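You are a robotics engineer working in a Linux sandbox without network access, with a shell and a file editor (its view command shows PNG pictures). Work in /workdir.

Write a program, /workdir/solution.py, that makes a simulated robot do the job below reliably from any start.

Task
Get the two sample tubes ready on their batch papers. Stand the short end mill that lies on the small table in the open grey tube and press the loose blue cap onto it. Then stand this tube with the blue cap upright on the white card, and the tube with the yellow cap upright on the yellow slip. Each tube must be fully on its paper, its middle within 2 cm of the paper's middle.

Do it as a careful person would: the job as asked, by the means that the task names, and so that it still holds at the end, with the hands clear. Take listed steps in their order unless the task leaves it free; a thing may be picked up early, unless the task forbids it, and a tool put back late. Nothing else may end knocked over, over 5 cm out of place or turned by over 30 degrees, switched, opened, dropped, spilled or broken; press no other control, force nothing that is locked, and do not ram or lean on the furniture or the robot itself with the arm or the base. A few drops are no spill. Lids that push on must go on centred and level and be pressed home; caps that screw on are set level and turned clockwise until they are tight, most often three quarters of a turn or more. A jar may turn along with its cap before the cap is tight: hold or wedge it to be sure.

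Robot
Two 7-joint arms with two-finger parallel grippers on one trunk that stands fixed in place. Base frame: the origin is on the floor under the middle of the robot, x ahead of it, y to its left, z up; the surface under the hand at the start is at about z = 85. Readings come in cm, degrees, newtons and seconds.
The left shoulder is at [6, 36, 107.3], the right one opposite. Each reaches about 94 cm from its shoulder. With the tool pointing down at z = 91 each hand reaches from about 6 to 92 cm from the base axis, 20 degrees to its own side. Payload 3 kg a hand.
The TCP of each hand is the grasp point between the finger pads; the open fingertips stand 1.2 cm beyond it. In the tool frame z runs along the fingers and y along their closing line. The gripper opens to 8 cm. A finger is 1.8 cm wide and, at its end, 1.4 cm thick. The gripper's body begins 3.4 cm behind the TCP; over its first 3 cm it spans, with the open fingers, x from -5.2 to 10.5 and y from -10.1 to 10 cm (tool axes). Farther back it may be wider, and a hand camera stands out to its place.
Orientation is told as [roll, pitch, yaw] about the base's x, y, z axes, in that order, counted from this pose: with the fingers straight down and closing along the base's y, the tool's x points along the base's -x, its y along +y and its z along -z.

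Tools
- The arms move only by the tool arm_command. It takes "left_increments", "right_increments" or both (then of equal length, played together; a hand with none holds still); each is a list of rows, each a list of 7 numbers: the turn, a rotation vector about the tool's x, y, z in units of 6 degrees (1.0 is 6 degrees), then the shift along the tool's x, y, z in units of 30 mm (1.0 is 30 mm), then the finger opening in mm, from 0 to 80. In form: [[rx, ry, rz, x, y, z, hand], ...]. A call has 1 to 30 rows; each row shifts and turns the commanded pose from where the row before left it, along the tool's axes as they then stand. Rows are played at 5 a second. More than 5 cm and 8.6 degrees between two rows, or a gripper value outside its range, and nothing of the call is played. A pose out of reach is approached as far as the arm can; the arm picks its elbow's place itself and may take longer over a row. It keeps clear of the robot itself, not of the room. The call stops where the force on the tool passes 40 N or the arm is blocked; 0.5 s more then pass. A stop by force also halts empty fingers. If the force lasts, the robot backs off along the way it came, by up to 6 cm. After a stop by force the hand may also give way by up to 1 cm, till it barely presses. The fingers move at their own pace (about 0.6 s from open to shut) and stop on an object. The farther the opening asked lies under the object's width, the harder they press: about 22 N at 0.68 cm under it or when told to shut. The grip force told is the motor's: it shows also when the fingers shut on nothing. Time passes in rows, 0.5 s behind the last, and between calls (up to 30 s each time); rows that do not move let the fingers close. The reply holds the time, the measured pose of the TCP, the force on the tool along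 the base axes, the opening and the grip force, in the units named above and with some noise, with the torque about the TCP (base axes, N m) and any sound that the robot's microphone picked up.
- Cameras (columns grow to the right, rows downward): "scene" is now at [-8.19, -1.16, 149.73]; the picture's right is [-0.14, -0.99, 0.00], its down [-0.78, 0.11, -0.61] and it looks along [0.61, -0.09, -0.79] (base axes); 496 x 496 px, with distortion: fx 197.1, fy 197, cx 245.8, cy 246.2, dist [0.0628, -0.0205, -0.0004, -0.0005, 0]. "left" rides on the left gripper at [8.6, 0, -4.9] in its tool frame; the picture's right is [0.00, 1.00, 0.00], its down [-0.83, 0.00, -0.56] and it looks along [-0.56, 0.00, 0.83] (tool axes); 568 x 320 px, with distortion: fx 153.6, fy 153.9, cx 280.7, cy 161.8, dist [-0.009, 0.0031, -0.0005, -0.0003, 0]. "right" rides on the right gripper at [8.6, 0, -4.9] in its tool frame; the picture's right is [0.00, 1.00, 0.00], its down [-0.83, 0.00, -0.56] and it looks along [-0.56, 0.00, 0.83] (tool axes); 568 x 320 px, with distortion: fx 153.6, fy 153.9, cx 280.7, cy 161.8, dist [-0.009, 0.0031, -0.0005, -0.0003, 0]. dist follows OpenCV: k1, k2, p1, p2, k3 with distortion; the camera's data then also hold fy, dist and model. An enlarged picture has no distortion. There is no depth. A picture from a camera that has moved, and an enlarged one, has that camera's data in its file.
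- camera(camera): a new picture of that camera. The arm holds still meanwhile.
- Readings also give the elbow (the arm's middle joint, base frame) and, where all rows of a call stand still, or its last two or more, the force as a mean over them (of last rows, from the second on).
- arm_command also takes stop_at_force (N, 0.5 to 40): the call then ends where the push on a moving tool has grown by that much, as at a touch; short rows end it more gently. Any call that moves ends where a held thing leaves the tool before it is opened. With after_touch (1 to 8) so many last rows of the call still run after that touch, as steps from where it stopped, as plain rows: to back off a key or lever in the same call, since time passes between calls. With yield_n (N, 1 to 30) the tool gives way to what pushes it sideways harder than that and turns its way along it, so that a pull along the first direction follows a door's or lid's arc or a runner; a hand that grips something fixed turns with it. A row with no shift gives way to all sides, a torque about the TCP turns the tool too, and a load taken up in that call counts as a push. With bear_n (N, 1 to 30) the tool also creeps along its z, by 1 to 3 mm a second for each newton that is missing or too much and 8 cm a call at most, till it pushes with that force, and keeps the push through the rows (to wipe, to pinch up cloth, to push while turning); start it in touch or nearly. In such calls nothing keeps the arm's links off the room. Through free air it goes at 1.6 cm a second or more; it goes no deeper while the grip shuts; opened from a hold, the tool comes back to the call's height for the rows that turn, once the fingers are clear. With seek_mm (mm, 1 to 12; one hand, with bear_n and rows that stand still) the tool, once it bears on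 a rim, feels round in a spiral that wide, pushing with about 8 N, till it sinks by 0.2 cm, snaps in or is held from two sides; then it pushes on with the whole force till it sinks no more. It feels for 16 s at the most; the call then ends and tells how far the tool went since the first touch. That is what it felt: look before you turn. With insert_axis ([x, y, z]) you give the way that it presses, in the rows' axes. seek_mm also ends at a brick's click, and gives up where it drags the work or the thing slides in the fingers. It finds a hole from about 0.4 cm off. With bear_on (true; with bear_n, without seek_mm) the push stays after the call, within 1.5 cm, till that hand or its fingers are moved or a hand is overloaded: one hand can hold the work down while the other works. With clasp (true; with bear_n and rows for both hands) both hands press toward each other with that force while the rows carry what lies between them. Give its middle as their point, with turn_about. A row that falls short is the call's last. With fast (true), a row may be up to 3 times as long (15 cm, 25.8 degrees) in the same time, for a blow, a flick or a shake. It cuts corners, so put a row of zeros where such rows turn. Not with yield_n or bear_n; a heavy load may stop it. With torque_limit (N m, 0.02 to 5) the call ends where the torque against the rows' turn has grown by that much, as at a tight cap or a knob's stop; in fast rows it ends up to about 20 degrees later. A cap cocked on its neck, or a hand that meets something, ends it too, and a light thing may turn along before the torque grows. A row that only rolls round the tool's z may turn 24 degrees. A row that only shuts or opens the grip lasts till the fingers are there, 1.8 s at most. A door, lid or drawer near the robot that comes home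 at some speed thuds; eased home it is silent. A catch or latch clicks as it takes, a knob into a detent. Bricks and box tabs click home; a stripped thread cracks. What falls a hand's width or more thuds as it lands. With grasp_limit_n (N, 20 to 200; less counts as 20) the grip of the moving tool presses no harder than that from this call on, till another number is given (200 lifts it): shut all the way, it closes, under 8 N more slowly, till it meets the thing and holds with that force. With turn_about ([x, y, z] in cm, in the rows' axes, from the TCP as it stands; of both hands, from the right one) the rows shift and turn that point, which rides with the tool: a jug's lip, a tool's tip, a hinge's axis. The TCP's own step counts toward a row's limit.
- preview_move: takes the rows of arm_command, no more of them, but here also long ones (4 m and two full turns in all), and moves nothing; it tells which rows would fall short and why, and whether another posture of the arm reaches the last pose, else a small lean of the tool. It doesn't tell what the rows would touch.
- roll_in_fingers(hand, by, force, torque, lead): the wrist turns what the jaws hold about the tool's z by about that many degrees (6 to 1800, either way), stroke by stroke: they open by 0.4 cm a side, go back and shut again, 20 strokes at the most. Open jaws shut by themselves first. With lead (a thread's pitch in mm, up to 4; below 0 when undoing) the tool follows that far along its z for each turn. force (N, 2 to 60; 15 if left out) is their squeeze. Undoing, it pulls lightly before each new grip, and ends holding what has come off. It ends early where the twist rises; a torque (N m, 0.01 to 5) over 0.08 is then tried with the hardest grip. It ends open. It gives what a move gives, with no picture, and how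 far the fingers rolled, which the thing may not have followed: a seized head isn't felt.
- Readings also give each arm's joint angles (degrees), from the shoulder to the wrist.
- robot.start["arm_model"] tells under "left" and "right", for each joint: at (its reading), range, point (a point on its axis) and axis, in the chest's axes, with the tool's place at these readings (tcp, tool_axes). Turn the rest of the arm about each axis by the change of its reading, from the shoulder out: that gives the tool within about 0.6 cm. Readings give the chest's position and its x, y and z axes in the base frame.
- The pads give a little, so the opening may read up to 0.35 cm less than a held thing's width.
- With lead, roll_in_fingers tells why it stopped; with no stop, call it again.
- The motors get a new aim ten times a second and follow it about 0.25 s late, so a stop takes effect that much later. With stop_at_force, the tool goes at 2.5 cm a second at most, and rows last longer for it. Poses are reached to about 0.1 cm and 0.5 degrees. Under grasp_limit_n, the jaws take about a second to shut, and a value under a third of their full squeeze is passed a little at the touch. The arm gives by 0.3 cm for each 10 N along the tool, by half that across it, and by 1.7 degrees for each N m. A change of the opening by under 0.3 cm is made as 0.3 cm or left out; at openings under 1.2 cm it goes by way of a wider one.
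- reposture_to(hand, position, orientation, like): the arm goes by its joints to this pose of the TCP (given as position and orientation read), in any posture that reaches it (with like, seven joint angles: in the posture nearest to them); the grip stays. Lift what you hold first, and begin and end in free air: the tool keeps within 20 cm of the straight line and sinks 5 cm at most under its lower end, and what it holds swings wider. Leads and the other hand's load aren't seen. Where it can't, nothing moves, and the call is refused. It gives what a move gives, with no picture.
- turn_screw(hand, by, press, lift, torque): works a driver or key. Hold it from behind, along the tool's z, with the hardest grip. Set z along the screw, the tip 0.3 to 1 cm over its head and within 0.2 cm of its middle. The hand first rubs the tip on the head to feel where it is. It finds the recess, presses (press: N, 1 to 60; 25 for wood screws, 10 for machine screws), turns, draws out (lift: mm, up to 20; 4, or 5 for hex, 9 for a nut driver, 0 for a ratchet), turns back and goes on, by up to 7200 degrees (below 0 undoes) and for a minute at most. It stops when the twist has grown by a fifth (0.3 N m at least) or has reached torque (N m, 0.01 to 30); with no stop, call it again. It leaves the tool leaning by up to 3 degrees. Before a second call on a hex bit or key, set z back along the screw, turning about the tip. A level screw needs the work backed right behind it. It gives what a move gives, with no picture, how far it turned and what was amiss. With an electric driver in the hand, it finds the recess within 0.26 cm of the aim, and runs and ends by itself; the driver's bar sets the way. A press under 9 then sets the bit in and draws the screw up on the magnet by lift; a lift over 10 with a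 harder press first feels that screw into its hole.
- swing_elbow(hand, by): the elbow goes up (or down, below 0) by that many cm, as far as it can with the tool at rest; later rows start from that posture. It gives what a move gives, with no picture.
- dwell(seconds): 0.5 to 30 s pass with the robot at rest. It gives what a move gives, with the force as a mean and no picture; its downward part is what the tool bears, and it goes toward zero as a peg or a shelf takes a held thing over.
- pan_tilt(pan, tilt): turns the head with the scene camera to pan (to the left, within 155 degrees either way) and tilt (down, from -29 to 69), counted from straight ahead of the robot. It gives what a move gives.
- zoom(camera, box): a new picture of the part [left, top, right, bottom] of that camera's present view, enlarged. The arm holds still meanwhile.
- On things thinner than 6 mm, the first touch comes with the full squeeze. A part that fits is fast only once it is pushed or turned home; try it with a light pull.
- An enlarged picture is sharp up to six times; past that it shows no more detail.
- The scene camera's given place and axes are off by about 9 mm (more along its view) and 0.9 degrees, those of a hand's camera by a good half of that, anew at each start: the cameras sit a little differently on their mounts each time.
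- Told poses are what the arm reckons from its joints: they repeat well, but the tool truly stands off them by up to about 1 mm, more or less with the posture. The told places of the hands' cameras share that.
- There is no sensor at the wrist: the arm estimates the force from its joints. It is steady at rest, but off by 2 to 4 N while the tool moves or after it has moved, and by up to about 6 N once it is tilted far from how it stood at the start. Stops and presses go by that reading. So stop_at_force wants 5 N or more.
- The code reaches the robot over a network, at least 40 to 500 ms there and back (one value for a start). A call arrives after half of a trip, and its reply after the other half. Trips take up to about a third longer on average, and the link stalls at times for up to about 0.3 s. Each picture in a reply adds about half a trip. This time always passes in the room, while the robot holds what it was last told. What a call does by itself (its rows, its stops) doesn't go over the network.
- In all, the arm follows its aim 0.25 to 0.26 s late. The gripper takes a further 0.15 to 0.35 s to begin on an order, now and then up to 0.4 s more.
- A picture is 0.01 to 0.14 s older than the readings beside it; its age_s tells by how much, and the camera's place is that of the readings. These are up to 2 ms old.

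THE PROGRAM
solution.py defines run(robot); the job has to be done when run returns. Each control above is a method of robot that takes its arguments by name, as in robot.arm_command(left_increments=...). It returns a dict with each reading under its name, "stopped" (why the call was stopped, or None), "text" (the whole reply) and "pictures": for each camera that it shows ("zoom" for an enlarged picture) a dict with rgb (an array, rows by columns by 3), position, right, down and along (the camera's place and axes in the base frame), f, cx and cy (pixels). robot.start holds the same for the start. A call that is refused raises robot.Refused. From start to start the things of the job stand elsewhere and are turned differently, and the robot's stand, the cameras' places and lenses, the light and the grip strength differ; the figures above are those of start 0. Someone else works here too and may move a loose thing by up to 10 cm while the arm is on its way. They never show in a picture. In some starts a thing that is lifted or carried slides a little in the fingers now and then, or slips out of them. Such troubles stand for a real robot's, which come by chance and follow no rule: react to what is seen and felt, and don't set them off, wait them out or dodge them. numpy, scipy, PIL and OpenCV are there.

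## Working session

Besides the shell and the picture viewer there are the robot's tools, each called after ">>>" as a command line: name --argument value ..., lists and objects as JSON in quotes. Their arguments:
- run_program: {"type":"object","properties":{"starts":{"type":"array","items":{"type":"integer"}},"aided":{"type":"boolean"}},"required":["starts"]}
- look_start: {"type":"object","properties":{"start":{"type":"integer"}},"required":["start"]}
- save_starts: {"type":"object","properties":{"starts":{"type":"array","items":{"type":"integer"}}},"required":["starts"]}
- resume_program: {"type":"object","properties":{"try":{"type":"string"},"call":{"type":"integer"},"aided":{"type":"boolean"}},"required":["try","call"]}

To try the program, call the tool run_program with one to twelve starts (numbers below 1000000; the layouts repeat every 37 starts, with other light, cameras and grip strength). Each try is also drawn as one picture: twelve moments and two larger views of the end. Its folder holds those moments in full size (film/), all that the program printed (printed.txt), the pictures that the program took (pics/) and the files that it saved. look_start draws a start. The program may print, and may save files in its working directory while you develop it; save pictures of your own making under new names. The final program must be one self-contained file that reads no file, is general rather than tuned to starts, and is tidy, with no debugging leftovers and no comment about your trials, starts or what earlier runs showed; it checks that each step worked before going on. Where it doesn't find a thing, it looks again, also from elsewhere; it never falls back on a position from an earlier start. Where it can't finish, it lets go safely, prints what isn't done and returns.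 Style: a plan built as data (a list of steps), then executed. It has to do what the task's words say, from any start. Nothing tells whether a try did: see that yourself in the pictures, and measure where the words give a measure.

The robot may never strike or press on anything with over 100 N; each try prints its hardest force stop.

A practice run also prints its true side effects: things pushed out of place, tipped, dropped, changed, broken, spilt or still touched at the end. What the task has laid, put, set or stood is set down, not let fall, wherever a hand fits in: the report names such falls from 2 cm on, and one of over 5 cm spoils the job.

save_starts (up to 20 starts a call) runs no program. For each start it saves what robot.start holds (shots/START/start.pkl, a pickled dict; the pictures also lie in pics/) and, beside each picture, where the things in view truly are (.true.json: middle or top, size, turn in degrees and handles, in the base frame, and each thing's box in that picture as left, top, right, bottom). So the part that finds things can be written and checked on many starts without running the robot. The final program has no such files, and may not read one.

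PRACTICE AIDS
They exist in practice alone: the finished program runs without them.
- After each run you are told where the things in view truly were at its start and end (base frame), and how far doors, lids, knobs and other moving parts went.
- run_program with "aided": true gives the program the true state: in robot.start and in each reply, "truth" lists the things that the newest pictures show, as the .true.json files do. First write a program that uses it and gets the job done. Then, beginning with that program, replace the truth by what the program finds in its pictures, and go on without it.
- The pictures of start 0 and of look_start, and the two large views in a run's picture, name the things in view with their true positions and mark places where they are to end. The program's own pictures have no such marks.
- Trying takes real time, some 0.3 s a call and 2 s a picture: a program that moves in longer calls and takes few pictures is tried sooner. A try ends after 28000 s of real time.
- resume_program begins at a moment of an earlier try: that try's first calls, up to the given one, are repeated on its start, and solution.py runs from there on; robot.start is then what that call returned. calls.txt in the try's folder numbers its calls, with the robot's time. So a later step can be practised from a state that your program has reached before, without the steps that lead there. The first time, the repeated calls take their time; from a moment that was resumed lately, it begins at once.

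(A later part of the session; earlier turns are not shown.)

```bash
cd /workdir && cat src/e_job.py
```

```text
# ---------------------------------------------------------------- the work

GRIP_WIDTH = {"mill": (0.6, 1.15), "cap": (2.85, 3.45), "tube": (2.4, 3.35), "yellow": (2.4, 3.35)}
LEAST_SUPPORT = 0.38
SURVEY_POSTS = ((0, 28, 90), (-10, 24, 60), (6, 24, 120))
CAP_TRIES = sorted(((0.09 * (a + b / 2), 0.078 * b) for a, b in product(range(-3, 4), repeat=2)),
                   key=lambda miss: np.hypot(miss[0], 1.2 * miss[1]))[:25]


@dataclass
class Load:
    """A thing in a hand: how it sits there, where it was taken, and the hand's path since then."""
    hand: str
    name: str
    hold: Hold
    origin: np.ndarray
    path: list


class Job:
    """What is known of the table, and the skills that change it."""

    def __init__(self, robot):
        self.arms, self.eyes = Arms(robot), Eyes(robot)
        self.things = {}
        self.mouth = None
        self.filled = self.pressed = self.calibrated = False
        self.load = None
        self.cap_yaw = 0.0

    # ---- looking

    def view(self, camera, points):
        return self.eyes.view(camera, points, self.arms.reply)

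    def shape(self, name):
        return "capped" if name == "tube" and self.mouth == "cap" else name

    def table_views(self, attempt):
        """Each hand and the head look at each half of the table, from other posts at each attempt."""
        (x, y), margin = (self.things["table"][:2], 2) if self.calibrated else ((55, 0), 11)
        ahead, out, turn = SURVEY_POSTS[attempt % len(SURVEY_POSTS)]
        self.arms.travel({hand: pose_of(min(x, 57) + ahead, y + side * out, TABLE + 32, -side * turn)
                          for hand, side in SIDE.items()})
        views = []
        for hand, side in SIDE.items():
            reach = TABLE_DEPTH / 2 + margin, TABLE_WIDTH / 2 + margin
            half = np.array(list(product((x - reach[0], x + reach[0]), (y - 7 * side, y + reach[1] * side), (TABLE, RIM))))
            views += [self.view(hand, half), self.view("scene", half)]
        return views

    def require(self, *names):
        for name in names:
            if name not in self.things:
                raise Setback(f"the {name} is nowhere to be seen")

    def calibrate(self, attempt):
        """Each hand looks at a paper from several sides, which tells how the cameras sit."""
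        views = self.table_views(attempt)
        self.things = find_things([view for view in views if view.camera in SIDE], PAPERS)
        self.require(*PAPERS)
        papers = dict(zip(SIDE, sorted(PAPERS, key=lambda name: -self.things[name][1])))
        for twist, height in ((-150, 20), (-60, 14), (30, 20)):
            self.arms.travel({hand: pose_of(*self.things[name][:2], TABLE + height, SIDE[hand] * twist)
                              for hand, name in papers.items()})
            views += [self.view(hand, extent(name, self.things[name], 2.5)) for hand, name in papers.items()]
        mounts = self.eyes.mounts
        if not fit_mounts(views, self.things, mounts) and attempt < 2:
            mounts.update(dict.fromkeys(mounts, np.zeros(6)))
            raise Setback("the views of the papers don't agree")
        self.calibrated = True

    def survey(self, attempt):
        if not self.calibrated:
            self.calibrate(attempt)
        views = self.table_views(attempt)
        self.things = things = find_things(views, (*PAPERS, "pad", "stamp", "cup", "yellow", "tube", "cap", "mill"))
        self.require(*PAPERS, "yellow", "tube")
        self.mouth = content(views, things["tube"])
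        if self.mouth == "cap":
            things.pop("cap", None)
        else:
            self.filled, self.pressed = self.mouth == "mill", False
            self.require("cap")
        if self.filled:
            things.pop("mill", None)
        else:
            self.require("mill")
        for name in things.keys() & PARTS.keys() - {"cap"}:
            things[name], _ = fit_pose(views, self.shape(name), things[name], on_table(name, things[name], 0.5))
        if "cap" in things:
            things["cap"] = resting_cap(views, things["cap"], self.cap_yaw)
        if not self.filled:
            things["mill"] = flutes_on_top(views, things["mill"])
            things["mill"] = handiest_end(things)

    def examine(self, name, *cameras, reach=1.2):
        """Measures from close by where a thing is, and makes sure that it hasn't been moved."""
        shape, expected = self.shape(name), self.things[name]
        views = [self.view(camera, extent(shape, expected, reach + 0.3)) for camera in cameras]
        pose, support = fit_pose(views, shape, expected, on_table(shape, expected, reach))
        if support < LEAST_SUPPORT or apart(pose, expected) > reach:
            raise Setback(f"the {name} is not where it was")
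        self.things[name] = pose
        return views

    def examine_from_two_sides(self, name, hand, pose):
        """A quarter turn between two looks shows the error that turns with the camera, and removes it."""
        turned = shifted(pose, yaw=90 * SIDE[hand] * (-1 if SIDE[hand] * pose[3] > -30 else 1))
        views, places = [], []
        for post in (turned, pose):
            self.arms.travel({hand: post})
            views += self.examine(name, hand)
            places.append(self.things[name][:2])
        first, second = (view.carrier[:2, :2] for view in views)
        self.things[name][:2] -= second @ np.linalg.solve(second - first, places[1] - places[0])
        return views

    def examine_mill(self, hand):
        """Its outline hardly shows a shift along the mill, so its whole length is looked for first."""
        mill = self.things["mill"]
        overview = Overview([self.view(hand, extent("mill", mill, 4.0))])
        found, match = overview.find("mill", np.linalg.norm(CELLS - mill[:2], axis=-1) < 5)
        if match < 0.3 or apart(found, mill) > 1.5:
            raise Setback("the mill is not where it was")
        mill[:2] = found[:2]
        self.examine("mill", hand, reach=0.7)

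    def is_holding(self):
        least, most = GRIP_WIDTH[self.load.name]
        return least < self.arms.width(self.load.hand) < most

    def check_hold(self, *other_cameras):
        """Measures how the load sits in the fingers now."""
        load = self.load
        shape, tool = self.shape(load.name), self.arms.measured(load.hand)
        expected = load.hold.thing(tool)
        views = [self.view(camera, extent(shape, expected, 2.0)) for camera in (load.hand, *other_cameras)]
        pose, support = fit_held(views, shape, tool, expected)
        if support < LEAST_SUPPORT or not self.is_holding():
            raise Setback(f"the {load.name} doesn't sit well in the fingers")
        load.hold = Hold.between(tool, pose)
        return load.hold

    # ---- taking and letting go

    def choose(self, ways):
        """The first of the ways that its arm can follow, with the other arm out of the way."""
        for way in best_first(way for hand in SIDE for way in [w for w in ways if w.hand == hand][:4]):
            self.arms.travel({OTHER[way.hand]: RESTING[OTHER[way.hand]]})
            path = [*self.arms.route(way.hand, way.grasp), *lead_up(self.things, way)]
            if self.arms.can_follow(way.hand, [*path, at_height(way.release, HIGH), way.release]):
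                return way
        return None

    def take(self, way, name):
        """Looks at the thing from above, grips it and lifts it a little."""
        hand, arms = way.hand, self.arms
        above = at_height(way.grasp, CLEAR)
        if name == "cap" and not self.things[name][4]:
            self.examine_from_two_sides(name, hand, above)
        elif name == "mill":
            arms.travel({hand: above})
            self.examine_mill(hand)
        else:
            arms.travel({hand: above})
            self.examine(name, hand)
        arms.opening[hand] = OPENING[name]
        grasp = self.grasp_now(way, name)
        arms.move(hand, at_height(grasp, CLEAR))
        if arms.feel(hand, shifted(grasp, z=1.0)):
            raise Setback(f"the fingers met something on their way to the {name}")
        if name in TUBES:
            self.examine(name, hand, reach=0.7)
            grasp = self.grasp_now(way, name)
        else:
            grasp = self.just_over_table(hand, grasp)
        arms.move(hand, grasp, step=0.5)
        arms.grip(hand, 0.0)
        off_aim = [1, 0, 0] * (axes(grasp).T @ (grasp - arms.measured(hand))[:3])
        self.load = Load(hand, name, Hold(way.hold.offset + off_aim, way.hold.pitch), self.things[name], [])
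        if not self.is_holding():
            raise Setback(f"the fingers did not close on the {name}")
        self.bring(shifted(grasp, z=LIFT), step=0.8)

    def grasp_now(self, way, name):
        thing = self.things[name]
        return way.hold.tool(thing, way.grasp[3] + (wrapped(thing[3] - way.grasp[3]) if lies(thing) else 0))

    def just_over_table(self, hand, grasp):
        """Feels for the table with the fingertips, to grip a low thing as deep as can be."""
        self.arms.move(hand, shifted(grasp, z=0.5))
        if not self.arms.feel(hand, shifted(grasp, z=-0.8), force=5.0, step=0.15):
            raise Setback("the fingers did not find the table")
        return at_height(grasp, self.arms.measured(hand)[2] + TIP_GAP)

    def bring(self, *path, step=2.5):
        self.arms.move(self.load.hand, *path, step=step)
        self.load.path.extend(path)

    def let_go(self):
        """A tube may hang on the pads by its cap, so they part a little and sink before they open."""
        load, self.load, arms = self.load, None, self.arms
        if load.name in TUBES:
            arms.grip(load.hand, min(arms.width(load.hand) + 0.45, 8.0))
            arms.feel(load.hand, shifted(arms.pose[load.hand], z=-0.3), step=0.15)
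        arms.grip(load.hand, max(OPENING[load.name], min(arms.width(load.hand) + 1.0, 8.0)))

    def put_back(self):
        """Sets the load down where it was taken or, if the way there is barred, where the hand is."""
        load, arms = self.load, self.arms
        if load.path:
            home = load.hold.tool(load.origin, load.path[0][3])
            with suppress(Setback):
                if self.is_holding():
                    arms.move(load.hand, *reversed(load.path), shifted(home, z=LIFT), step=2.5)
            if self.is_holding():
                arms.feel(load.hand, at_height(arms.pose[load.hand], home[2] - 0.1), step=0.3)
        self.let_go()

    def withdraw(self, hand):
        here = self.arms.pose[hand]
        if here[4] > 45:
            self.arms.move(hand, at_height(here, HIGH), facing_down(hand, at_height(here, HIGH + 1)), step=2.0)
        elif here[2] < CLEAR - 0.5:
            self.arms.move(hand, at_height(here, CLEAR), step=2.0)
        self.arms.opening[hand] = 8.0

    def stand_back(self):
        if self.load:
            self.put_back()
        for hand in SIDE:
            self.withdraw(hand)

    # ---- the steps

    def carry(self, name, spot, paper=None):
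        """Takes a thing to a spot, low over the table, and sets it down there."""
        way = self.choose(carry_ways(self.things, name, spot))
        if not way:
            raise Setback(f"no arm can carry the {name}")
        hand, arms, yaw = way.hand, self.arms, way.grasp[3]
        self.take(way, name)
        hold, goal = self.check_hold(), moved_to(self.things[name], spot)
        start, end = (hold.tool(shifted(pose, z=LIFT), yaw) for pose in (self.things[name], goal))
        self.bring(start, *low_path(self.things, name, hold, start, end))
        if paper:
            self.examine(paper, hand)
            goal[:2] = self.things[paper][:2]
        hold = self.check_hold()
        self.bring(hold.tool(shifted(goal, z=1.0), yaw), step=1.0)
        if not arms.feel(hand, hold.tool(shifted(goal, z=-1.0), yaw), force=6.0, step=0.25):
            raise Setback(f"the {name} did not meet the table")
        self.let_go()
        self.things[name] = goal
        self.examine(name, hand)
        arms.move(hand, shifted(arms.pose[hand], *(self.things[name] - goal)[:2]), step=0.5)
        self.withdraw(hand)

    def fill(self):
        way = workable(self.things) and self.choose(fill_ways(self.things))
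        if not way:
            return self.carry(*room_making_move(self.things))
        self.take(way, "mill")
        self.bring(*lead_up(self.things, way))
        if not any(self.lower_mill(way.release[3], miss) for miss in (0.0, 0.0, -0.45, 0.45)):
            raise Setback("the mill did not go into the tube")
        self.let_go()
        self.withdraw(way.hand)

    def lower_mill(self, yaw, miss):
        """Leads the hanging mill's foot through the tube's mouth and on down; tells whether it went in."""
        hand, arms = self.load.hand, self.arms
        hold = self.check_hold("scene")
        lean = min(0.0, 90 + hold.pitch)  # tipped any further, the wrist would come down on the table
        above = at_height(hold.tool(shifted(self.things["tube"], pitch=lean), yaw), HIGH)
        self.bring(above)
        self.examine("tube", hand, "scene")
        mill = pose_of(*self.things["tube"][:2], RIM + MILL_LENGTH / 2, yaw, lean)
        entry = shifted(hold.tool(mill, yaw), *axes(mill)[:2] @ [miss, 0, -MILL_LENGTH / 2])
        arms.move(hand, shifted(entry, z=0.8), step=1.0)
        if not arms.feel(hand, shifted(entry, z=-1.2), force=6.0, step=0.3):
            arms.feel(hand, at_height(hold.tool(mill, yaw), RIM + 1.1))
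        if arms.measured(hand)[2] < RIM + 2.5:
            return True
        arms.move(hand, at_height(arms.pose[hand], HIGH), step=1.0)
        return False

    def close_tube(self):
        if self.mouth == "cap":
            return self.press_cap()
        has_fallen_over = self.things["cap"][4] != 0
        way = self.choose(turning_ways(self.things) if has_fallen_over else cap_ways(self.things))
        if not way:
            return self.carry(*room_making_move(self.things))
        return self.turn_cap(way) if has_fallen_over else self.put_cap_on(way)

    def turn_cap(self, way):
        self.take(way, "cap")
        release = moved_to(way.release, self.arms.pose[way.hand])
        self.bring(shifted(release, z=LIFT), shifted(release, z=1.0))
        self.arms.feel(way.hand, shifted(release, z=-0.5), force=5.0, step=0.15)
        self.cap_yaw = release[3]
        self.let_go()
        self.withdraw(way.hand)

    def put_cap_on(self, way):
        hand, above = way.hand, shifted(way.release, z=4.5)
        self.take(way, "cap")
        self.bring(at_height(self.arms.pose[hand], above[2]), above)
        if content(self.examine_from_two_sides("tube", hand, above), self.things["tube"]) != "mill":
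            raise Setback("the mill is not in the tube")
        gripped, seen = self.load.hold, self.check_hold()
        hold = gripped if np.linalg.norm(seen.offset - gripped.offset) < 0.35 and abs(seen.pitch) < 4 else seen
        seat = self.find_seat(hand, hold.tool(shifted(self.things["tube"], z=CAP_ON_TUBE), above[3]))
        self.pressed = self.press(hand, seat)
        self.let_go()
        self.withdraw(hand)

    def find_seat(self, hand, seat):
        """Lowers the cap gently at places round the seat till it slides over the rim."""
        self.arms.move(hand, shifted(seat, z=2.0), step=1.0)
        for miss in CAP_TRIES:
            aim = shifted(seat, *axes(seat)[:2, :2] @ miss)
            self.arms.move(hand, shifted(aim, z=1.6), step=0.5)
            if not self.arms.feel(hand, shifted(aim, z=0.45), force=5.0, step=0.12):
                return aim
        raise Setback("the cap did not go over the rim")

    def press(self, hand, seat):
        """Presses down harder and harder; tells whether the cap snapped home."""
        snapped, unloaded = False, self.arms.push(hand)
        for depth in np.arange(0.2, 2.0, 0.2):
            self.arms.move(hand, shifted(seat, z=-depth), step=0.2)
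            snapped = "snap" in self.arms.reply["text"]
            if snapped or self.arms.push(hand) - unloaded > 28:
                break
        self.arms.move(hand, at_height(seat, self.arms.measured(hand)[2]), step=0.2)
        return snapped

    def press_cap(self):
        """Presses with the shut fingertips on a cap that sits on the tube but wasn't heard to snap."""
        seat = at_height(self.things["tube"], RIM + CAP_ROOF + FINGERTIP)
        poses = [(hand, shifted(seat, yaw=yaw)) for hand in SIDE for yaw in (-90, -45, 0, 45, 90)]
        hand, seat = min(poses, key=lambda option: strain(*option))
        self.arms.travel({OTHER[hand]: RESTING[OTHER[hand]]})
        self.examine_from_two_sides("tube", hand, shifted(seat, z=4.0))
        seat[:2] = self.things["tube"][:2]
        self.arms.grip(hand, 0.0)
        self.arms.move(hand, shifted(seat, z=2.0), step=1.0)
        self.arms.feel(hand, shifted(seat, z=-0.5), force=5.0, step=0.12)
        self.pressed = self.press(hand, self.arms.measured(hand)) or self.arms.measured(hand)[2] < seat[2] + 0.15
        self.withdraw(hand)

    def deliver(self, name, paper):
        self.carry(*delivery_move(self.things, name, paper))

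    def is_filled(self):
        return self.filled

    def is_capped(self):
        return self.pressed

    def stands_on(self, name, paper):
        return apart(self.things[name], self.things[paper]) < 1.2


# ---------------------------------------------------------------- the plan

@dataclass
class Step:
    aim: str
    is_done: Callable
    advance: Callable


def build_plan(job):
    return [
        Step("stand the end mill in the grey tube", job.is_filled, job.fill),
        Step("press the blue cap onto the grey tube", job.is_capped, job.close_tube),
        Step("stand the blue-capped tube on the white card",
             partial(job.stands_on, "tube", "card"), partial(job.deliver, "tube", "card")),
        Step("stand the yellow-capped tube on the yellow slip",
             partial(job.stands_on, "yellow", "slip"), partial(job.deliver, "yellow", "slip")),
    ]


def run(robot):
    """Surveys the table before each move and works on the first step that it doesn't show as done."""
    job = Job(robot)
    plan = build_plan(job)
    pending, setbacks_in_a_row = plan, 0
    for rounds_left in reversed(range(40)):
        try:
            job.stand_back()
            job.survey(setbacks_in_a_row)
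            pending = [step for step in plan if not step.is_done()]
            if not pending or rounds_left < 3 or setbacks_in_a_row > 9:
                break
            pending[0].advance()
            setbacks_in_a_row = 0
        except (Setback, robot.Refused) as trouble:
            print(f"setback: {trouble}")
            setbacks_in_a_row += 1
            if setbacks_in_a_row > 12:
                break
    print("not done: " + "; ".join(step.aim for step in pending) if pending else "all steps done")
```

```bash
cd /workdir && cat src/d_plan.py
```

```text
# ---------------------------------------------------------------- choosing grasps, paths and spots

LIFT = 2.5
LEAST_GAP = 1.2
TIP_GAP = 0.07
LOW_GRIP = TABLE + FINGERTIP + TIP_GAP
SWINGS = (60, 75, 90, 105, 120)  # yaws, towards its own side, at which a hand can tip far over
TUBE_GRIP = 2.65
OPENING = {"mill": 3.0, "cap": 5.0, "tube": 5.0, "yellow": 5.0}
MILL_HOLD = Hold(np.array([0.5 - MILL_LENGTH / 2, 0, LOW_GRIP - TABLE - MILL_RADIUS]), -90.0)
RESTING = {hand: pose_of(40, 35 * side, TABLE + 35) for hand, side in SIDE.items()}


@dataclass
class Way:
    """One way to take a thing with one hand and bring it somewhere."""
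    cost: float
    hand: str
    hold: Hold
    grasp: np.ndarray
    release: np.ndarray


@lru_cache
def hand_points(opening):
    """Points that fill the fingers, the gripper's body, its camera and the wrist."""
    finger = block((-1, 1), (opening / 2, opening / 2 + 2.4), (-3.4, FINGERTIP), 1.6)
    return np.vstack([finger, finger * [1, -1, 1],
                      block((-5.2, 3.5), (-10.2, 10.2), (-10.5, -3.4), 2.2),
                      block((3.5, 10.5), (-2.5, 2.5), (-8.0, -3.4), 2.4),
                      block((-6.5, 6.5), (-12.0, 12.0), (-32.0, -10.5), 3.3)])


def gaps(points, obstacles, shifts=((0.0, 0.0),)):
    """For each level shift of the points, how clear they are of the obstacles."""
    low = points[points[:, 2] < obstacles[:, 3].max() + 2]
    moved = low[None, :, None, :2] + np.asarray(shifts)[:, None, None]
    beside = np.linalg.norm(moved - obstacles[:, :2], axis=-1) - obstacles[:, 2]
    above = 2 * (low[:, None, 2] - obstacles[:, 3])
    return np.maximum(beside, above).min(axis=(1, 2), initial=4.0)


def bearing(hand, place):
    return np.degrees(np.arctan2(place[1] - 36 * SIDE[hand], place[0] - 6))


def strain(hand, pose):
    """How near the pose is to the limits of the arm; infinite beyond them."""
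    along = axes(pose)[:, 2]
    wrist = pose[:3] - 20.7 * along
    reach = wrist - [6, 36 * SIDE[hand], 107.3]
    span = np.hypot(reach @ along, np.linalg.norm(np.cross(reach, along)) - 8.8)
    twist = SIDE[hand] * (pose[3] - bearing(hand, wrist))
    within = -195 < twist < (135 if pose[4] > 45 else 100) and -225 <= SIDE[hand] * pose[3] <= 120
    across = -SIDE[hand] * pose[1]
    if not (within and 26 < span < 70 and abs(wrist[1]) < 50 and across < 20):
        return np.inf
    return (max(0, span - 60) + max(0, 35 - span) + max(0, across - 8)) / 5 + abs(twist + 30) / 200


def awkwardness(hand, pose, opening, obstacles):
    """The cost of having the hand at a pose; infinite where it can't be or would touch something."""
    cost = strain(hand, pose)
    if np.isinf(cost):
        return cost
    gap = gaps(placed(hand_points(opening), pose), obstacles)[0]
    return cost + 4 / gap - 1 if gap >= LEAST_GAP else np.inf


def best_first(ways):
    return sorted((way for way in ways if np.isfinite(way.cost)), key=lambda way: way.cost)


def hold_on(name, pose, lean):
    """A tube is held just under its cap, and the cap as deep as the table lets a hand at this pitch."""
    tips = FINGERTIP * np.cos(np.radians(lean)) + FINGER_WIDTH / 2 * abs(np.sin(np.radians(lean)))
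    height = pose[2] + TUBE_GRIP if name in TUBES else TABLE + tips + TIP_GAP
    return Hold.between(pose_of(0, 0, height, 0, lean), pose_of(0, 0, pose[2], 0, pose[4]))


def grasp_yaws(pose, side):
    return wrapped(pose[3]) + np.array([-360, 0, 360]) if lies(pose) else side * np.arange(-180.0, 91.0, 15.0)


def fill_ways(things):
    """Ways to take the lying mill by its top and bring it upright, with the hand on its side."""
    mill, goal = things["mill"], pose_of(*things["tube"][:2], RIM + 1.6 - MILL_LENGTH / 2)
    around_mill, around_tube = posts(things, ["mill"]), posts(things, ["mill", "tube"])
    ways = []
    for hand, side in SIDE.items():
        for yaw in grasp_yaws(mill, side):
            grasp = MILL_HOLD.tool(mill, yaw)
            cost = awkwardness(hand, grasp, OPENING["mill"], around_mill)
            for swing in SWINGS if np.isfinite(cost) else ():
                release = MILL_HOLD.tool(goal, side * swing)
                total = cost + awkwardness(hand, release, OPENING["mill"], around_tube) + abs(swing - 85) / 50
                ways.append(Way(total, hand, MILL_HOLD, grasp, release))
    return best_first(ways)


def handiest_end(things):
    """The mill is held by its flutes, to stand on its shank, unless no hand can get at them."""
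    mill, fixed = things["mill"], posts(things, ["mill", "tube", "yellow"])
    costs = [awkwardness(hand, MILL_HOLD.tool(mill, yaw), OPENING["mill"], fixed)
             for hand, side in SIDE.items() for yaw in grasp_yaws(mill, side)]
    return mill if np.isfinite(min(costs)) else end_for_end(mill)


def cap_ways(things):
    hold, goal = hold_on("cap", things["cap"], 0), shifted(things["tube"], z=CAP_ON_TUBE)
    around_cap, around_tube = posts(things, ["cap"]), posts(things, ["cap", "tube"])
    ways = []
    for hand, side in SIDE.items():
        ends = [[(awkwardness(hand, hold.tool(pose, yaw), OPENING["cap"], obstacles), yaw)
                 for yaw in grasp_yaws(pose, side)]
                for pose, obstacles in ((things["cap"], around_cap), (goal, around_tube))]
        press_cost, press_yaw = min(ends[1])
        ways += [Way(cost + press_cost, hand, hold, hold.tool(things["cap"], yaw), hold.tool(goal, press_yaw))
                 for cost, yaw in ends[0]]
    return best_first(ways)


def turning_ways(things):
    """Ways to give a fallen cap a quarter turn towards upright, low over where it lies."""
    cap, obstacles = things["cap"], posts(things, ["cap"])
    hold, ways = hold_on("cap", cap, -33), []
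    for (hand, side), swing in product(SIDE.items(), SWINGS):
        for yaw in grasp_yaws(cap, side) if lies(cap) else [side * swing]:
            grasp = hold.tool(cap, yaw)
            release = pose_of(*grasp[:3], side * swing, 51)
            costs = [awkwardness(hand, pose, OPENING["cap"], obstacles) for pose in np.linspace(grasp, release, 9)]
            ways.append(Way(max(costs) + abs(release[3] - yaw) / 100, hand, hold, grasp, release))
    return best_first(ways)


def carry_ways(things, name, spot):
    thing, obstacles = things[name], posts(things, [name])
    ways = []
    for (hand, side), lean in product(SIDE.items(), (0, -20, 20, -35)):
        hold = hold_on(name, thing, lean)
        for yaw in grasp_yaws(thing, side):
            grasp, release = hold.tool(thing, yaw), hold.tool(moved_to(thing, spot), yaw)
            if np.isfinite(strain(hand, shifted(grasp, z=7)) + strain(hand, shifted(release, z=7))):
                cost = sum(awkwardness(hand, pose, OPENING[name], obstacles) for pose in (grasp, release))
                ways.append(Way(cost + abs(lean) / 5, hand, hold, grasp, release))
    return best_first(ways)


def table_grid(things):
    places = CELLS[::12, ::12].reshape(-1, 2)
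    return places[inside(places, things["table"], TABLE_DEPTH, TABLE_WIDTH) > 8]


def free_spots(things, name, towards):
    """Other bare places for a thing, off the papers, the nearest to its way towards a place first."""
    grid, obstacles = table_grid(things), posts(things)
    room = (np.linalg.norm(grid[:, None] - obstacles[:, :2], axis=-1) - obstacles[:, 2]).min(axis=1)
    for paper in PAPERS:
        room = np.minimum(room, 1.5 - inside(grid, things[paper], PAPER_LENGTH, PAPER_WIDTH))
    return sorted(grid[room > 5.5], key=lambda spot: apart(spot, things[name]) + 1.2 * apart(spot, towards))


def facing_down(hand, pose):
    """The pose from which the hand can best tip over into this one."""
    return pose_of(*pose[:3], SIDE[hand] * min(SIDE[hand] * pose[3], 40))


def lead_up(things, way):
    """The path that follows the grasp. A hand that must tip over does so nearby, but away from the tubes."""
    raised = at_height(way.grasp, CLEAR - 1)
    if not lies(way.release):
        return [raised]

    def cost(pose):
        nearest = min(apart(pose, things[name]) for name in TUBES)
        return apart(pose, raised) + 5 * strain(way.hand, pose) + 4 * max(0, 11 - nearest)

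    tipped = min((pose_of(*place, HIGH, *way.release[3:]) for place in table_grid(things)), key=cost)
    return [raised, facing_down(way.hand, pose_of(*raised[:3], *tipped[3:])), tipped]


def standing_at(things, name, spot):
    return {**things, name: moved_to(things[name], spot)}


def low_path(things, name, hold, start, end):
    """A path at the start's height that takes a held thing round the other things, or else over them."""
    load = placed(block((-1.3, 1.3), (-1.3, 1.3), (-4.7, 4.7), 2.0), hold.thing(start))
    points, obstacles = np.vstack([placed(hand_points(2.8), start), load]), posts(things, [name])
    least = min(3.0, gaps(points, obstacles, [(0, 0), (end - start)[:2]]).min() - 0.2)
    detours = sorted(table_grid(things), key=lambda place: apart(start, place) + apart(place, end))
    for place in [(start + end)[:2] / 2, *detours]:
        via = pose_of(*place, *start[2:])
        track = np.vstack([np.linspace(start, via, 20), np.linspace(via, end, 20)])
        if gaps(points, obstacles, (track - start)[:, :2]).min() >= least:
            return [via, end]
    return [at_height(start, HIGH), at_height(end, HIGH), end]


def workable(things):
    """Whether the hands have room for what is still to be put in and on the grey tube."""
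    if "mill" in things and not fill_ways(things):
        return False
    return bool(turning_ways(things) if things["cap"][4] else cap_ways(things))


def room_making_move(things):
    """What to set aside, and where, so that the hands get room."""
    for name, towards in (("cap" if things["cap"][4] else "tube", things["table"]), ("yellow", things["slip"])):
        if name == "yellow" and not workable({key: things[key] for key in things if key != name}):
            break
        for spot in free_spots(things, name, towards):
            if workable(standing_at(things, name, spot)) and carry_ways(things, name, spot):
                return name, spot
    return yellow_aside(things, [things[name] for name in ("mill", "cap", "tube") if name in things])


def yellow_aside(things, busy):
    spots = free_spots(things, "yellow", things["slip"])
    for spot in sorted(spots, key=lambda spot: -min(20, *(apart(spot, pose) for pose in busy))):
        if carry_ways(things, "yellow", spot):
            return "yellow", spot
    raise Setback("there is no room for the hands")


def delivery_move(things, name, paper):
    """Which tube to take where next, for this one to get onto its paper."""
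    goal = things[paper]
    if name == "tube" and apart(things["yellow"], goal) < 6:
        return yellow_aside(things, [goal, things[name]])
    if carry_ways(things, name, goal):
        return name, goal, paper
    for spot in free_spots(things, name, goal):
        if carry_ways(things, name, spot) and carry_ways(standing_at(things, name, spot), name, goal):
            return name, spot
    raise Setback(f"no hand can bring the {name} to its paper")
```

```bash
cd /workdir && cat src/c_vision.py src/c_vision2.py src/c_vision3.py
```

```text
# ---------------------------------------------------------------- pictures

def shades(rgb):
    """Lightness, blueness and greenness on a log scale, so that steps don't depend on the light."""
    logs = np.log(np.asarray(rgb, np.float32) + 8)
    return logs @ np.float32([[1 / 3, -1, -0.5], [1 / 3, 0, 1], [1 / 3, 1, -0.5]])


class View:
    """An enlarged picture, its shades counted from its background, with its camera's place and axes."""

    def __init__(self, camera, picture, carrier, mounts):
        self.camera, self.carrier, self.mounts = camera, carrier, mounts
        self.shades = shades(picture["rgb"])
        self.size = columns, rows = np.array(self.shades.shape[1::-1])
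        self.shades -= np.median(self.shades[rows // 6:-rows // 6:3, columns // 6:-columns // 6:3], axis=(0, 1))
        self.position = np.array(picture["position"], float)
        self.axes = np.column_stack([picture[key] for key in ("right", "down", "along")])
        self.focal, self.middle = picture["f"], np.array([picture["cx"], picture["cy"]])

    def frame(self):
        """The camera's place and axes, corrected by what is known of its mount."""
        error = self.mounts[self.camera]
        turn = cv2.Rodrigues(self.carrier @ np.radians(error[3:]))[0]
        return self.position + self.carrier @ error[:3], turn @ self.axes

    def project(self, points):
        position, turn = self.frame()
        local = (points - position) @ turn
        return self.middle + self.focal * local[..., :2] / np.maximum(local[..., 2:], 0.1)

    def holds(self, pixels, margin=2):
        return np.all((pixels > margin) & (pixels < self.size - 1 - margin), axis=-1)

    def behind_fingers(self, points):
        local = (points - self.position) @ self.carrier
        return (self.camera in SIDE) & (local[..., 0] < -1.15 * local[..., 2]) & (np.abs(local[..., 1]) > 0.55 * local[..., 2])

    def scale(self, place):
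        """Pixels for each cm at a place."""
        return self.focal / max((place[:3] - self.position) @ self.axes[:, 2], 1.0)


class Eyes:
    """Takes enlarged pictures of given places."""

    def __init__(self, robot):
        self.robot = robot
        self.mounts = {camera: np.zeros(6) for camera in ("scene", *SIDE)}
        self.wide = {hand: robot.start["pictures"][hand] for hand in SIDE}
        robot.pan_tilt(pan=0, tilt=45)
        self.wide["scene"] = robot.camera(camera="scene")["pictures"]["scene"]

    def view(self, camera, points, reply):
        """A picture that just holds the points; the reply tells where the hands are."""
        turn = np.eye(3)
        if camera in SIDE:
            (now, turn), (then, first_turn) = tool_frame(reply, camera), tool_frame(self.robot.start, camera)
            points = (points - now) @ turn @ first_turn.T + then
        wide = View(camera, self.wide[camera], np.eye(3), {camera: np.zeros(6)})
        pixels, size = wide.project(points), wide.size - 1
        low, high = np.clip(pixels.min(axis=0), 0, size), np.clip(pixels.max(axis=0), 0, size)
        span = size * np.clip(((high - low) / size).max(), 1 / 6, 1)
        low = np.clip((low + high - span) / 2, 0, size - span)
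        box = [int(value) for value in (*low, *(low + span))]
        return View(camera, self.robot.zoom(camera=camera, box=box)["pictures"]["zoom"], turn, self.mounts)


# ---------------------------------------------------------------- measuring things by their outlines

def cylinder(radius, height, bevel=0.0):
    rings = ((radius - bevel, -height / 2), (radius, bevel - height / 2), (radius, height / 2))
    angles = np.linspace(0, 2 * np.pi, 48, endpoint=False)
    return np.array([(size * np.cos(a), size * np.sin(a), z) for size, z in rings for a in angles])


# A part is a convex body in the thing's own frame (z leads from top to foot), with the weights
# that its edge gives to steps in lightness, blueness, greenness and lightness of either sign.
SHEET = np.array(list(product((-0.5, 0.5), (-0.5, 0.5), (-0.05,)))) * [PAPER_LENGTH, PAPER_WIDTH, 1]
GREY, BLUE, YELLOW = (0, 5, 0, 3.5), (0, 1.8, -0.2, 0.6), (0, -1.4, 0.5, 0.6)
BODY = cylinder(TUBE_RADIUS, TUBE_HEIGHT), GREY
LID = cylinder(CAP_RADIUS, CAP_HEIGHT, 0.08)
PARTS = {
    "card": [(SHEET, (3, 0, 0, 0))],
    "slip": [(SHEET, (1.5, -2.5, 1, 0))],
    "mill": [(cylinder(MILL_RADIUS, MILL_LENGTH, 0.15), (0, -1.5, 0, 3))],
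    "cap": [(LID, BLUE)],
    "tube": [BODY],
    "capped": [(LID - [0, 0, CAP_ON_TUBE], BLUE), BODY],
    "yellow": [(LID - [0, 0, CAP_ON_TUBE], YELLOW), BODY],
}


def extent(shape, pose, margin):
    """The corners of a box round a thing."""
    half = np.abs(np.vstack([corners for corners, _ in PARTS[shape]])).max(axis=0) + margin
    return placed(np.array(list(product((-1, 1), repeat=3))) * half, pose)


@dataclass
class Outline:
    """Points along a thing's outline in a view, in the thing's frame, with their normals in the view."""
    view: View
    points: np.ndarray
    normals: np.ndarray
    weights: np.ndarray

    @classmethod
    def of(cls, view, shape, pose):
        points, normals, weights, in_front = [], [], [], []
        for corners, look in PARTS[shape]:
            pixels = view.project(placed(corners, pose)).astype(np.float32)
            ring = cv2.convexHull(pixels, returnPoints=False)[:, 0]
            ring = np.append(ring, ring[0])
            sides = np.diff(pixels[ring], axis=0)
            run = np.append(0, np.cumsum(np.linalg.norm(sides, axis=1)))
            for place in (np.arange(80) + 0.5) / 80 * run[-1]:
                k = np.searchsorted(run, place) - 1
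                length = run[k + 1] - run[k]
                point = corners[ring[k]] + (place - run[k]) / length * (corners[ring[k + 1]] - corners[ring[k]])
                pixel = pixels[ring[k]] + (place - run[k]) / length * sides[k]
                if view.holds(pixel) and all(cv2.pointPolygonTest(hull, pixel.tolist(), True) < -3 for hull in in_front):
                    points.append(point)
                    normals.append(sides[k, ::-1] * [1, -1] / length)
                    weights.append(look)
            in_front.append(pixels[ring])
        return cls(view, np.reshape(points, (-1, 3)), np.reshape(normals, (-1, 2)), np.reshape(weights, (-1, 4)))

    def reach(self, pose):
        """Where each point lies along its normal, in pixels, with the thing at this pose."""
        return np.sum(self.view.project(placed(self.points, pose)) * self.normals, axis=1)

    def edge_strengths(self, pose, half, blur):
        """How much like the thing's edge the view is, at each pixel up to half along each normal."""
        margin = int(3 * blur) + 1
        out, along = np.arange(-half - margin, half + margin + 1), np.linspace(-3, 3, 5)
        normals, tangents = self.normals[:, None, None], self.normals[:, None, None, ::-1] * [1, -1]
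        where = self.view.project(placed(self.points, pose))[:, None, None]
        where = np.float32(where + out[:, None, None] * normals + along[:, None] * tangents)
        strips = cv2.remap(self.view.shades, where.reshape(len(where), -1, 2), None, cv2.INTER_LINEAR,
                           borderMode=cv2.BORDER_REPLICATE).reshape(*where.shape[:3], 3).mean(axis=2)
        steps = -3 * blur * ndimage.gaussian_filter1d(strips, blur, axis=1, order=1)[:, margin:-margin]
        steps = np.concatenate([steps, np.abs(steps[..., :1])], axis=-1)
        return np.maximum(np.einsum("nkc,nc->nk", steps, self.weights), 0)

    def trace(self, pose, within):
        """Finds the edge near each point; returns its place along the normal and the trust in it."""
        half = int(max(3, within * self.view.scale(pose)))
        strengths = self.edge_strengths(pose, half, 1.3)
        best = strengths.argmax(axis=1)
        inner = np.clip(best, 1, 2 * half - 1)
        before, peak, after = (strengths[np.arange(len(best)), inner + k] for k in (-1, 0, 1))
        fraction = np.clip((after - before) / (2 * (2 * peak - before - after) + 1e-6), -0.5, 0.5)
        trust = np.where(best == inner, np.clip(2 * peak - 0.3, 0, 1), 0)
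        return self.reach(pose) + inner + fraction - half, trust

    def support(self, pose, at, trust):
        """The share of the outline that the traced edges bear out."""
        return np.mean(trust * (np.abs(self.reach(pose) - at) < 1.8))


def outlines(views, shape, pose):
    return [line for line in (Outline.of(view, shape, pose) for view in views) if len(line.points) >= 25]


def search_pose(views, shape, pose, freedoms):
    """The pose within the freedoms (changes of pose, each at its full size) whose outline has most edge."""
    for share in (1.0, 0.3):
        grid = np.array(list(product(np.linspace(-share, share, 15 if len(freedoms) < 4 else 11), repeat=len(freedoms))))
        scores = -0.02 * np.sum(grid ** 2, axis=1)
        for line in outlines(views, shape, pose):
            rates = np.array([line.reach(pose + 0.05 * way) - line.reach(pose) for way in freedoms]) / 0.05
            moves = grid @ rates
            half, blur = int(np.abs(moves).max()) + 1, max(1.3, share * np.abs(rates).max() / 14)
            edges = np.tanh(line.edge_strengths(pose, half, blur))
            scores += edges[np.arange(len(edges)), np.rint(moves).astype(int) + half].mean(axis=1)
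        pose = pose + grid[scores.argmax()] @ freedoms
    return pose


def softened(misses, trust):
    """Misses in pixels, weighted so that stray edges count little."""
    return trust * np.sign(misses) * np.sqrt(np.log1p(misses ** 2))


def fit_pose(views, shape, pose, freedoms):
    """Returns the pose that fits the edges best and the share of the outline that bears it out."""
    freedoms = np.array(freedoms, float)
    pose, support = search_pose(views, shape, pose, freedoms), 0.0
    for _ in range(2):
        traced = [(line, *line.trace(pose, 0.1)) for line in outlines(views, shape, pose)]
        if not traced:
            break

        def misfit(amounts):
            moved = pose + amounts @ freedoms
            return np.concatenate([amounts, *(softened(line.reach(moved) - at, trust) for line, at, trust in traced)])

        pose = pose + least_squares(misfit, np.zeros(len(freedoms))).x @ freedoms
        support = np.mean([line.support(pose, at, trust) for line, at, trust in traced])
    return pose, support


def on_table(shape, pose, reach):
    """The freedoms of a thing that rests on the table."""
    freedoms = [pose_of(reach, 0, 0), pose_of(0, reach, 0)]
    return freedoms + [pose_of(0, 0, 0, 8)] if lies(pose) or shape in PAPERS else freedoms


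def pivoted(pose, tool, angle):
    """The pose of a held thing after it has turned on the pads."""
    return Hold.between(tool, pose).thing(shifted(tool, pitch=angle))


def in_fingers(tool, pose):
    """The freedoms of a held thing: to slide across and along, to seem a little off centre, and to pivot."""
    slides = [pose_of(*size * axis) for size, axis in zip((0.6, 0.25, 0.8), axes(pose).T)]
    return [*slides, 10 * (pivoted(pose, tool, 1) - pose)]


def fit_held(views, shape, tool, expected):
    """Like fit_pose, for a held thing that may have slid or pivoted a long way."""
    starts = [shifted(expected, *slide * axes(expected)[:, 2]) for slide in (0.0, 1.5, 3.0)]
    starts += [pivoted(expected, tool, angle) for angle in (-30, -15, 15, 30)]
    fits = [fit_pose(views, shape, start, in_fingers(tool, start)) for start in starts]
    return max(fits, key=lambda fit: fit[1] + 0.08 * (fit is fits[0]))


def fit_mounts(views, things, mounts):
    """Corrects the cameras' mounts so that all views agree on where the papers lie; tells whether they do."""
    sizes = np.concatenate([np.repeat((0.9, 0.9) if camera == "scene" else (0.5, 0.5), 3) for camera in mounts])
    values = np.zeros(len(sizes) + 6)

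    def adopt(values):
        for k, camera in enumerate(mounts):
            mounts[camera] = values[6 * k:6 * k + 6]
        return {name: shifted(things[name], x, y, yaw=yaw) for name, (x, y, yaw) in zip(PAPERS, values[-6:].reshape(2, 3))}

    for doubt, within in ((1.0, 0.3), (0.5, 0.3), (0.2, 0.15)):
        poses, traced = adopt(values), []
        for view, name in product(views, PAPERS):
            reach = doubt * (6.0 if view.camera == "scene" else 4.0)
            pose, _ = fit_pose([view], name, poses[name], on_table(name, poses[name], reach))
            for line in outlines([view], name, pose):
                at, trust = line.trace(pose, within)
                if trust.mean() > 0.5:
                    traced.append((name, line, at, trust))

        def misfit(values):
            poses = adopt(values)
            misses = [softened(line.reach(poses[name]) - at, trust) for name, line, at, trust in traced]
            return np.concatenate([values[:-6] / sizes, *misses])

        values = least_squares(misfit, values).x
    things.update(adopt(values))
    agreeing = [line.view.camera for name, line, at, trust in traced if line.support(things[name], at, trust) > 0.5]
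    return all(agreeing.count(camera) >= (3 if camera in SIDE else 2) for camera in mounts)


# ---------------------------------------------------------------- finding things on the table

CELL = 0.25
CELLS = np.stack(np.meshgrid(np.arange(12, 100, CELL), np.arange(-54, 54, CELL), indexing="ij"), -1)


def ramp(value, low, high):
    return np.clip((value - low) / (high - low), 0, 1)


def against_surroundings(picture, width):
    coarse = cv2.medianBlur(np.uint8(np.clip(80 * picture + 128, 0, 255)), min(int(width) // 2 * 2 + 1, 251))
    return np.moveaxis(picture - (np.float32(coarse) - 128) / 80, -1, 0)


def materials(view):
    """How much each pixel looks like each material, from 0 to 1."""
    picture = cv2.GaussianBlur(view.shades, (0, 0), 0.7)
    light, blue, green = np.moveaxis(picture, -1, 0)
    scale = view.focal * view.axes[2, 2] / (TABLE - view.position[2])
    wide, fine = against_surroundings(picture, 24 * scale), against_surroundings(picture, 3.5 * scale)
    return {
        "edge": ramp(scale * ndimage.gaussian_gradient_magnitude(light, 0.35 * scale), 0.03, 0.12),
        "white": ramp(wide[0], 0.05, 0.35) * ramp(light, 0.3, 0.6) * ramp(blue, -0.25, -0.12),
        "straw": ramp(blue, -0.15, -0.3) * ramp(green, 0.06, 0.11),
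        "yellow": ramp(blue, -0.45, -0.75) * ramp(green, 0.15, 0.25),
        "orange": ramp(blue, -0.25, -0.45) * ramp(green, 0.16, 0.1),
        "blue": ramp(blue, 0.25, 0.5),
        "grey": ramp(blue, 0.04, 0.11) * ramp(blue, 0.5, 0.35),
        "dim": ramp(light, -0.05, -0.25) * ramp(blue, 0.35, 0.2),
        "dark": ramp(light, -0.2, -0.6) * ramp(blue, 0.0, -0.03),
        "streak": ramp(np.abs(fine[0]) - 2 * fine[1], 0.05, 0.3) * ramp(blue, -0.01, -0.08) * ramp(green, 0.11, 0.07),
    }


@dataclass
class Patch:
    """A level patch of a material that a thing shows, its length along the thing's yaw."""
    material: str
    height: float
    length: float
    width: float
    ahead: float = 0.0
    weight: float = 1.0

    def stencil(self, yaw):
        """Weights over the cells round the thing: the patch counts for it and a rim round that against."""
        half = int((np.hypot(self.length, self.width) / 2 + abs(self.ahead) + 2) / CELL)
        span = np.arange(-half, half + 1) * CELL
        x, y = np.meshgrid(span, span, indexing="ij")
        along = x * np.cos(np.radians(yaw)) + y * np.sin(np.radians(yaw)) - self.ahead
        across = y * np.cos(np.radians(yaw)) - x * np.sin(np.radians(yaw))
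        if self.length == self.width:
            outside = np.hypot(along, across) - self.width / 2
        else:
            outside = np.maximum(np.abs(along) - self.length / 2, np.abs(across) - self.width / 2)
        inner, rim = ramp(outside, 0.1, -0.2), ramp(np.abs(outside - 0.9), 0.7, 0.4)
        return self.weight * np.float32(inner / inner.sum() - rim / rim.sum())


@dataclass
class Look:
    """How a thing shows in one way of resting: its patches, the height of its middle and its pitch."""
    patches: list
    height: float
    yaws: range = range(1)
    pitch: float = 0.0


WALL = [Patch("grey", height, 2.4, 2.4) for height in (1.5, 4.5, 7.0)]
HALF_TURN, FULL_TURN = range(0, 180, 10), range(0, 360, 15)
LOOKS = {
    "table": [Look([Patch("edge", 0, TABLE_DEPTH - 1.8, TABLE_WIDTH - 1.8, weight=-1)], 0, range(-20, 21, 5))],
    "card": [Look([Patch("white", 0, PAPER_LENGTH, PAPER_WIDTH)], 0, HALF_TURN)],
    "slip": [Look([Patch("straw", 0, PAPER_LENGTH, PAPER_WIDTH)], 0, HALF_TURN)],
    "pad": [Look([Patch("blue", 1.2, 6.2, 10, 3.6), Patch("dim", 0.5, 7, 11, -3.6)], 0.8, FULL_TURN)],
    "stamp": [Look([Patch("orange", height, 3, 3) for height in (1.5, 6.0)], 3.9)],
    "cup": [Look([Patch("dark", height, 7, 7, weight=1.5) for height in (2.0, 5.0)], 3.0)],
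    "yellow": [Look([Patch("yellow", 9.2, 3.2, 3.2)] * 2 + WALL, TUBE_HEIGHT / 2)],
    "tube": [Look([Patch("blue", 9.2, 3.2, 3.2)] * 2 + WALL, TUBE_HEIGHT / 2), Look(WALL, TUBE_HEIGHT / 2)],
    "cap": [Look([Patch("blue", 0.9, 3.2, 3.2)], CAP_HEIGHT / 2)],
    "mill": [Look([Patch("streak", MILL_RADIUS, MILL_LENGTH, 2 * MILL_RADIUS)], MILL_RADIUS, HALF_TURN, -90.0)],
}


class Overview:
    """The views of a survey, laid over each other as if seen from straight above."""

    def __init__(self, views):
        self.views, self.materials = views, [materials(view) for view in views]

    def layer(self, patch):
        """For each cell, how well the cameras that see it agree on the patch's material at its height."""
        points = np.dstack([CELLS, np.full(CELLS.shape[:2], TABLE + patch.height)])
        seen = {}
        for view, found in zip(self.views, self.materials):
            values = cv2.remap(found[patch.material], np.float32(view.project(points)), None, cv2.INTER_LINEAR,
                               borderValue=np.nan)
            values[view.behind_fingers(points)] = np.nan
            seen[view.camera] = np.fmax(values, seen.get(view.camera, np.nan))
        stack = np.ma.masked_invalid(list(seen.values()))
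        return np.float32((0.7 * stack.mean(axis=0) + 0.3 * stack.min(axis=0)).filled(0))

    def find(self, shape, allowed):
        """The best pose for a thing among the allowed cells, and how well it matches, up to 1."""
        found = []
        for look in LOOKS[shape]:
            layers = [self.layer(patch) for patch in look.patches]
            for yaw in look.yaws:
                match = allowed * np.mean([cv2.filter2D(layer, -1, patch.stencil(yaw), borderType=cv2.BORDER_CONSTANT)
                                           for layer, patch in zip(layers, look.patches)], axis=0)
                cell = np.unravel_index(match.argmax(), match.shape)
                found.append((pose_of(*CELLS[cell], TABLE + look.height, yaw, look.pitch), match[cell]))
        return max(found, key=lambda candidate: candidate[1])


def open_cells(things):
    """The cells of the table that none of the things takes up."""
    allowed = inside(CELLS, things["table"], TABLE_DEPTH, TABLE_WIDTH) > 1
    for x, y, radius, _ in posts(things):
        allowed &= np.linalg.norm(CELLS - [x, y], axis=-1) > radius + 0.5
    return allowed


def samples(views, points):
    """The shades at the points, from each view that holds them all."""
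    pixels = [(view, view.project(points)) for view in views if not view.behind_fingers(points).any()]
    return [cv2.remap(view.shades, np.float32(at)[None], None, cv2.INTER_LINEAR)[0]
            for view, at in pixels if view.holds(at).all()]


def disc(radius, z):
    points = block((-radius, radius), (-radius, radius), (z, z), 0.1)
    return points[np.hypot(*points.T[:2]) < radius]


def content(views, tube):
    """What shows at the grey tube's mouth: the blue cap, the brown end of the mill, or nothing."""
    mouths = samples(views, placed(disc(1.0, 0.4 - TUBE_HEIGHT / 2), tube))
    if not mouths:
        raise Setback("the mouth of the grey tube is not in view")
    if np.median([np.median(mouth[:, 1]) for mouth in mouths]) > 0.4:
        return "cap"
    spots = [np.ptp(np.percentile(mouth @ [0, 1, 2], (8, 80))) for mouth in mouths]
    return "mill" if np.median(spots) > 0.16 else None


def flutes_on_top(views, mill):
    """The mill's pose with its fluted end, which is the browner one, counted as its top."""
    points = block((-0.25, 0.25), (-0.25, 0.25), (-4, 4), 0.25)
    bluer_foot = sum(along[:, 1] @ np.sign(points[:, 2]) for along in samples(views, placed(points, mill)))
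    return mill if bluer_foot >= 0 else end_for_end(mill)


def resting_cap(views, found, likely_yaw):
    """The pose of the loose cap, which after a fall may lie on its side, or on its roof and show its hollow."""
    fits = [fit_pose(views, "cap", found, on_table("cap", found, 0.5))]
    for turn in range(-90, 90, 15) if fits[0][1] < 0.75 else ():
        start = pose_of(*found[:2], TABLE + CAP_RADIUS, likely_yaw + turn, -90)
        fits.append(fit_pose(views, "cap", start, on_table("cap", start, 1.0)))
    cap, _ = max(fits, key=lambda fit: fit[1])
    faces = samples(views, placed(disc(1.25, -CAP_HEIGHT / 2), cap))
    shaded = [np.ptp(np.percentile(face[:, 0], (10, 90))) > 0.17 for face in faces]
    return shifted(cap, pitch=-180) if not lies(cap) and 2 * sum(shaded) > len(shaded) else cap


def find_things(views, names):
    """Looks for the things in turn, each on the table and where none of the earlier ones is."""
    overview = Overview(views)
    things = {"table": overview.find("table", True)[0]}
    for name in names:
        pose, match = overview.find(name, open_cells(things))
        if match > 0.32:
            things[name] = pose
    return things
```

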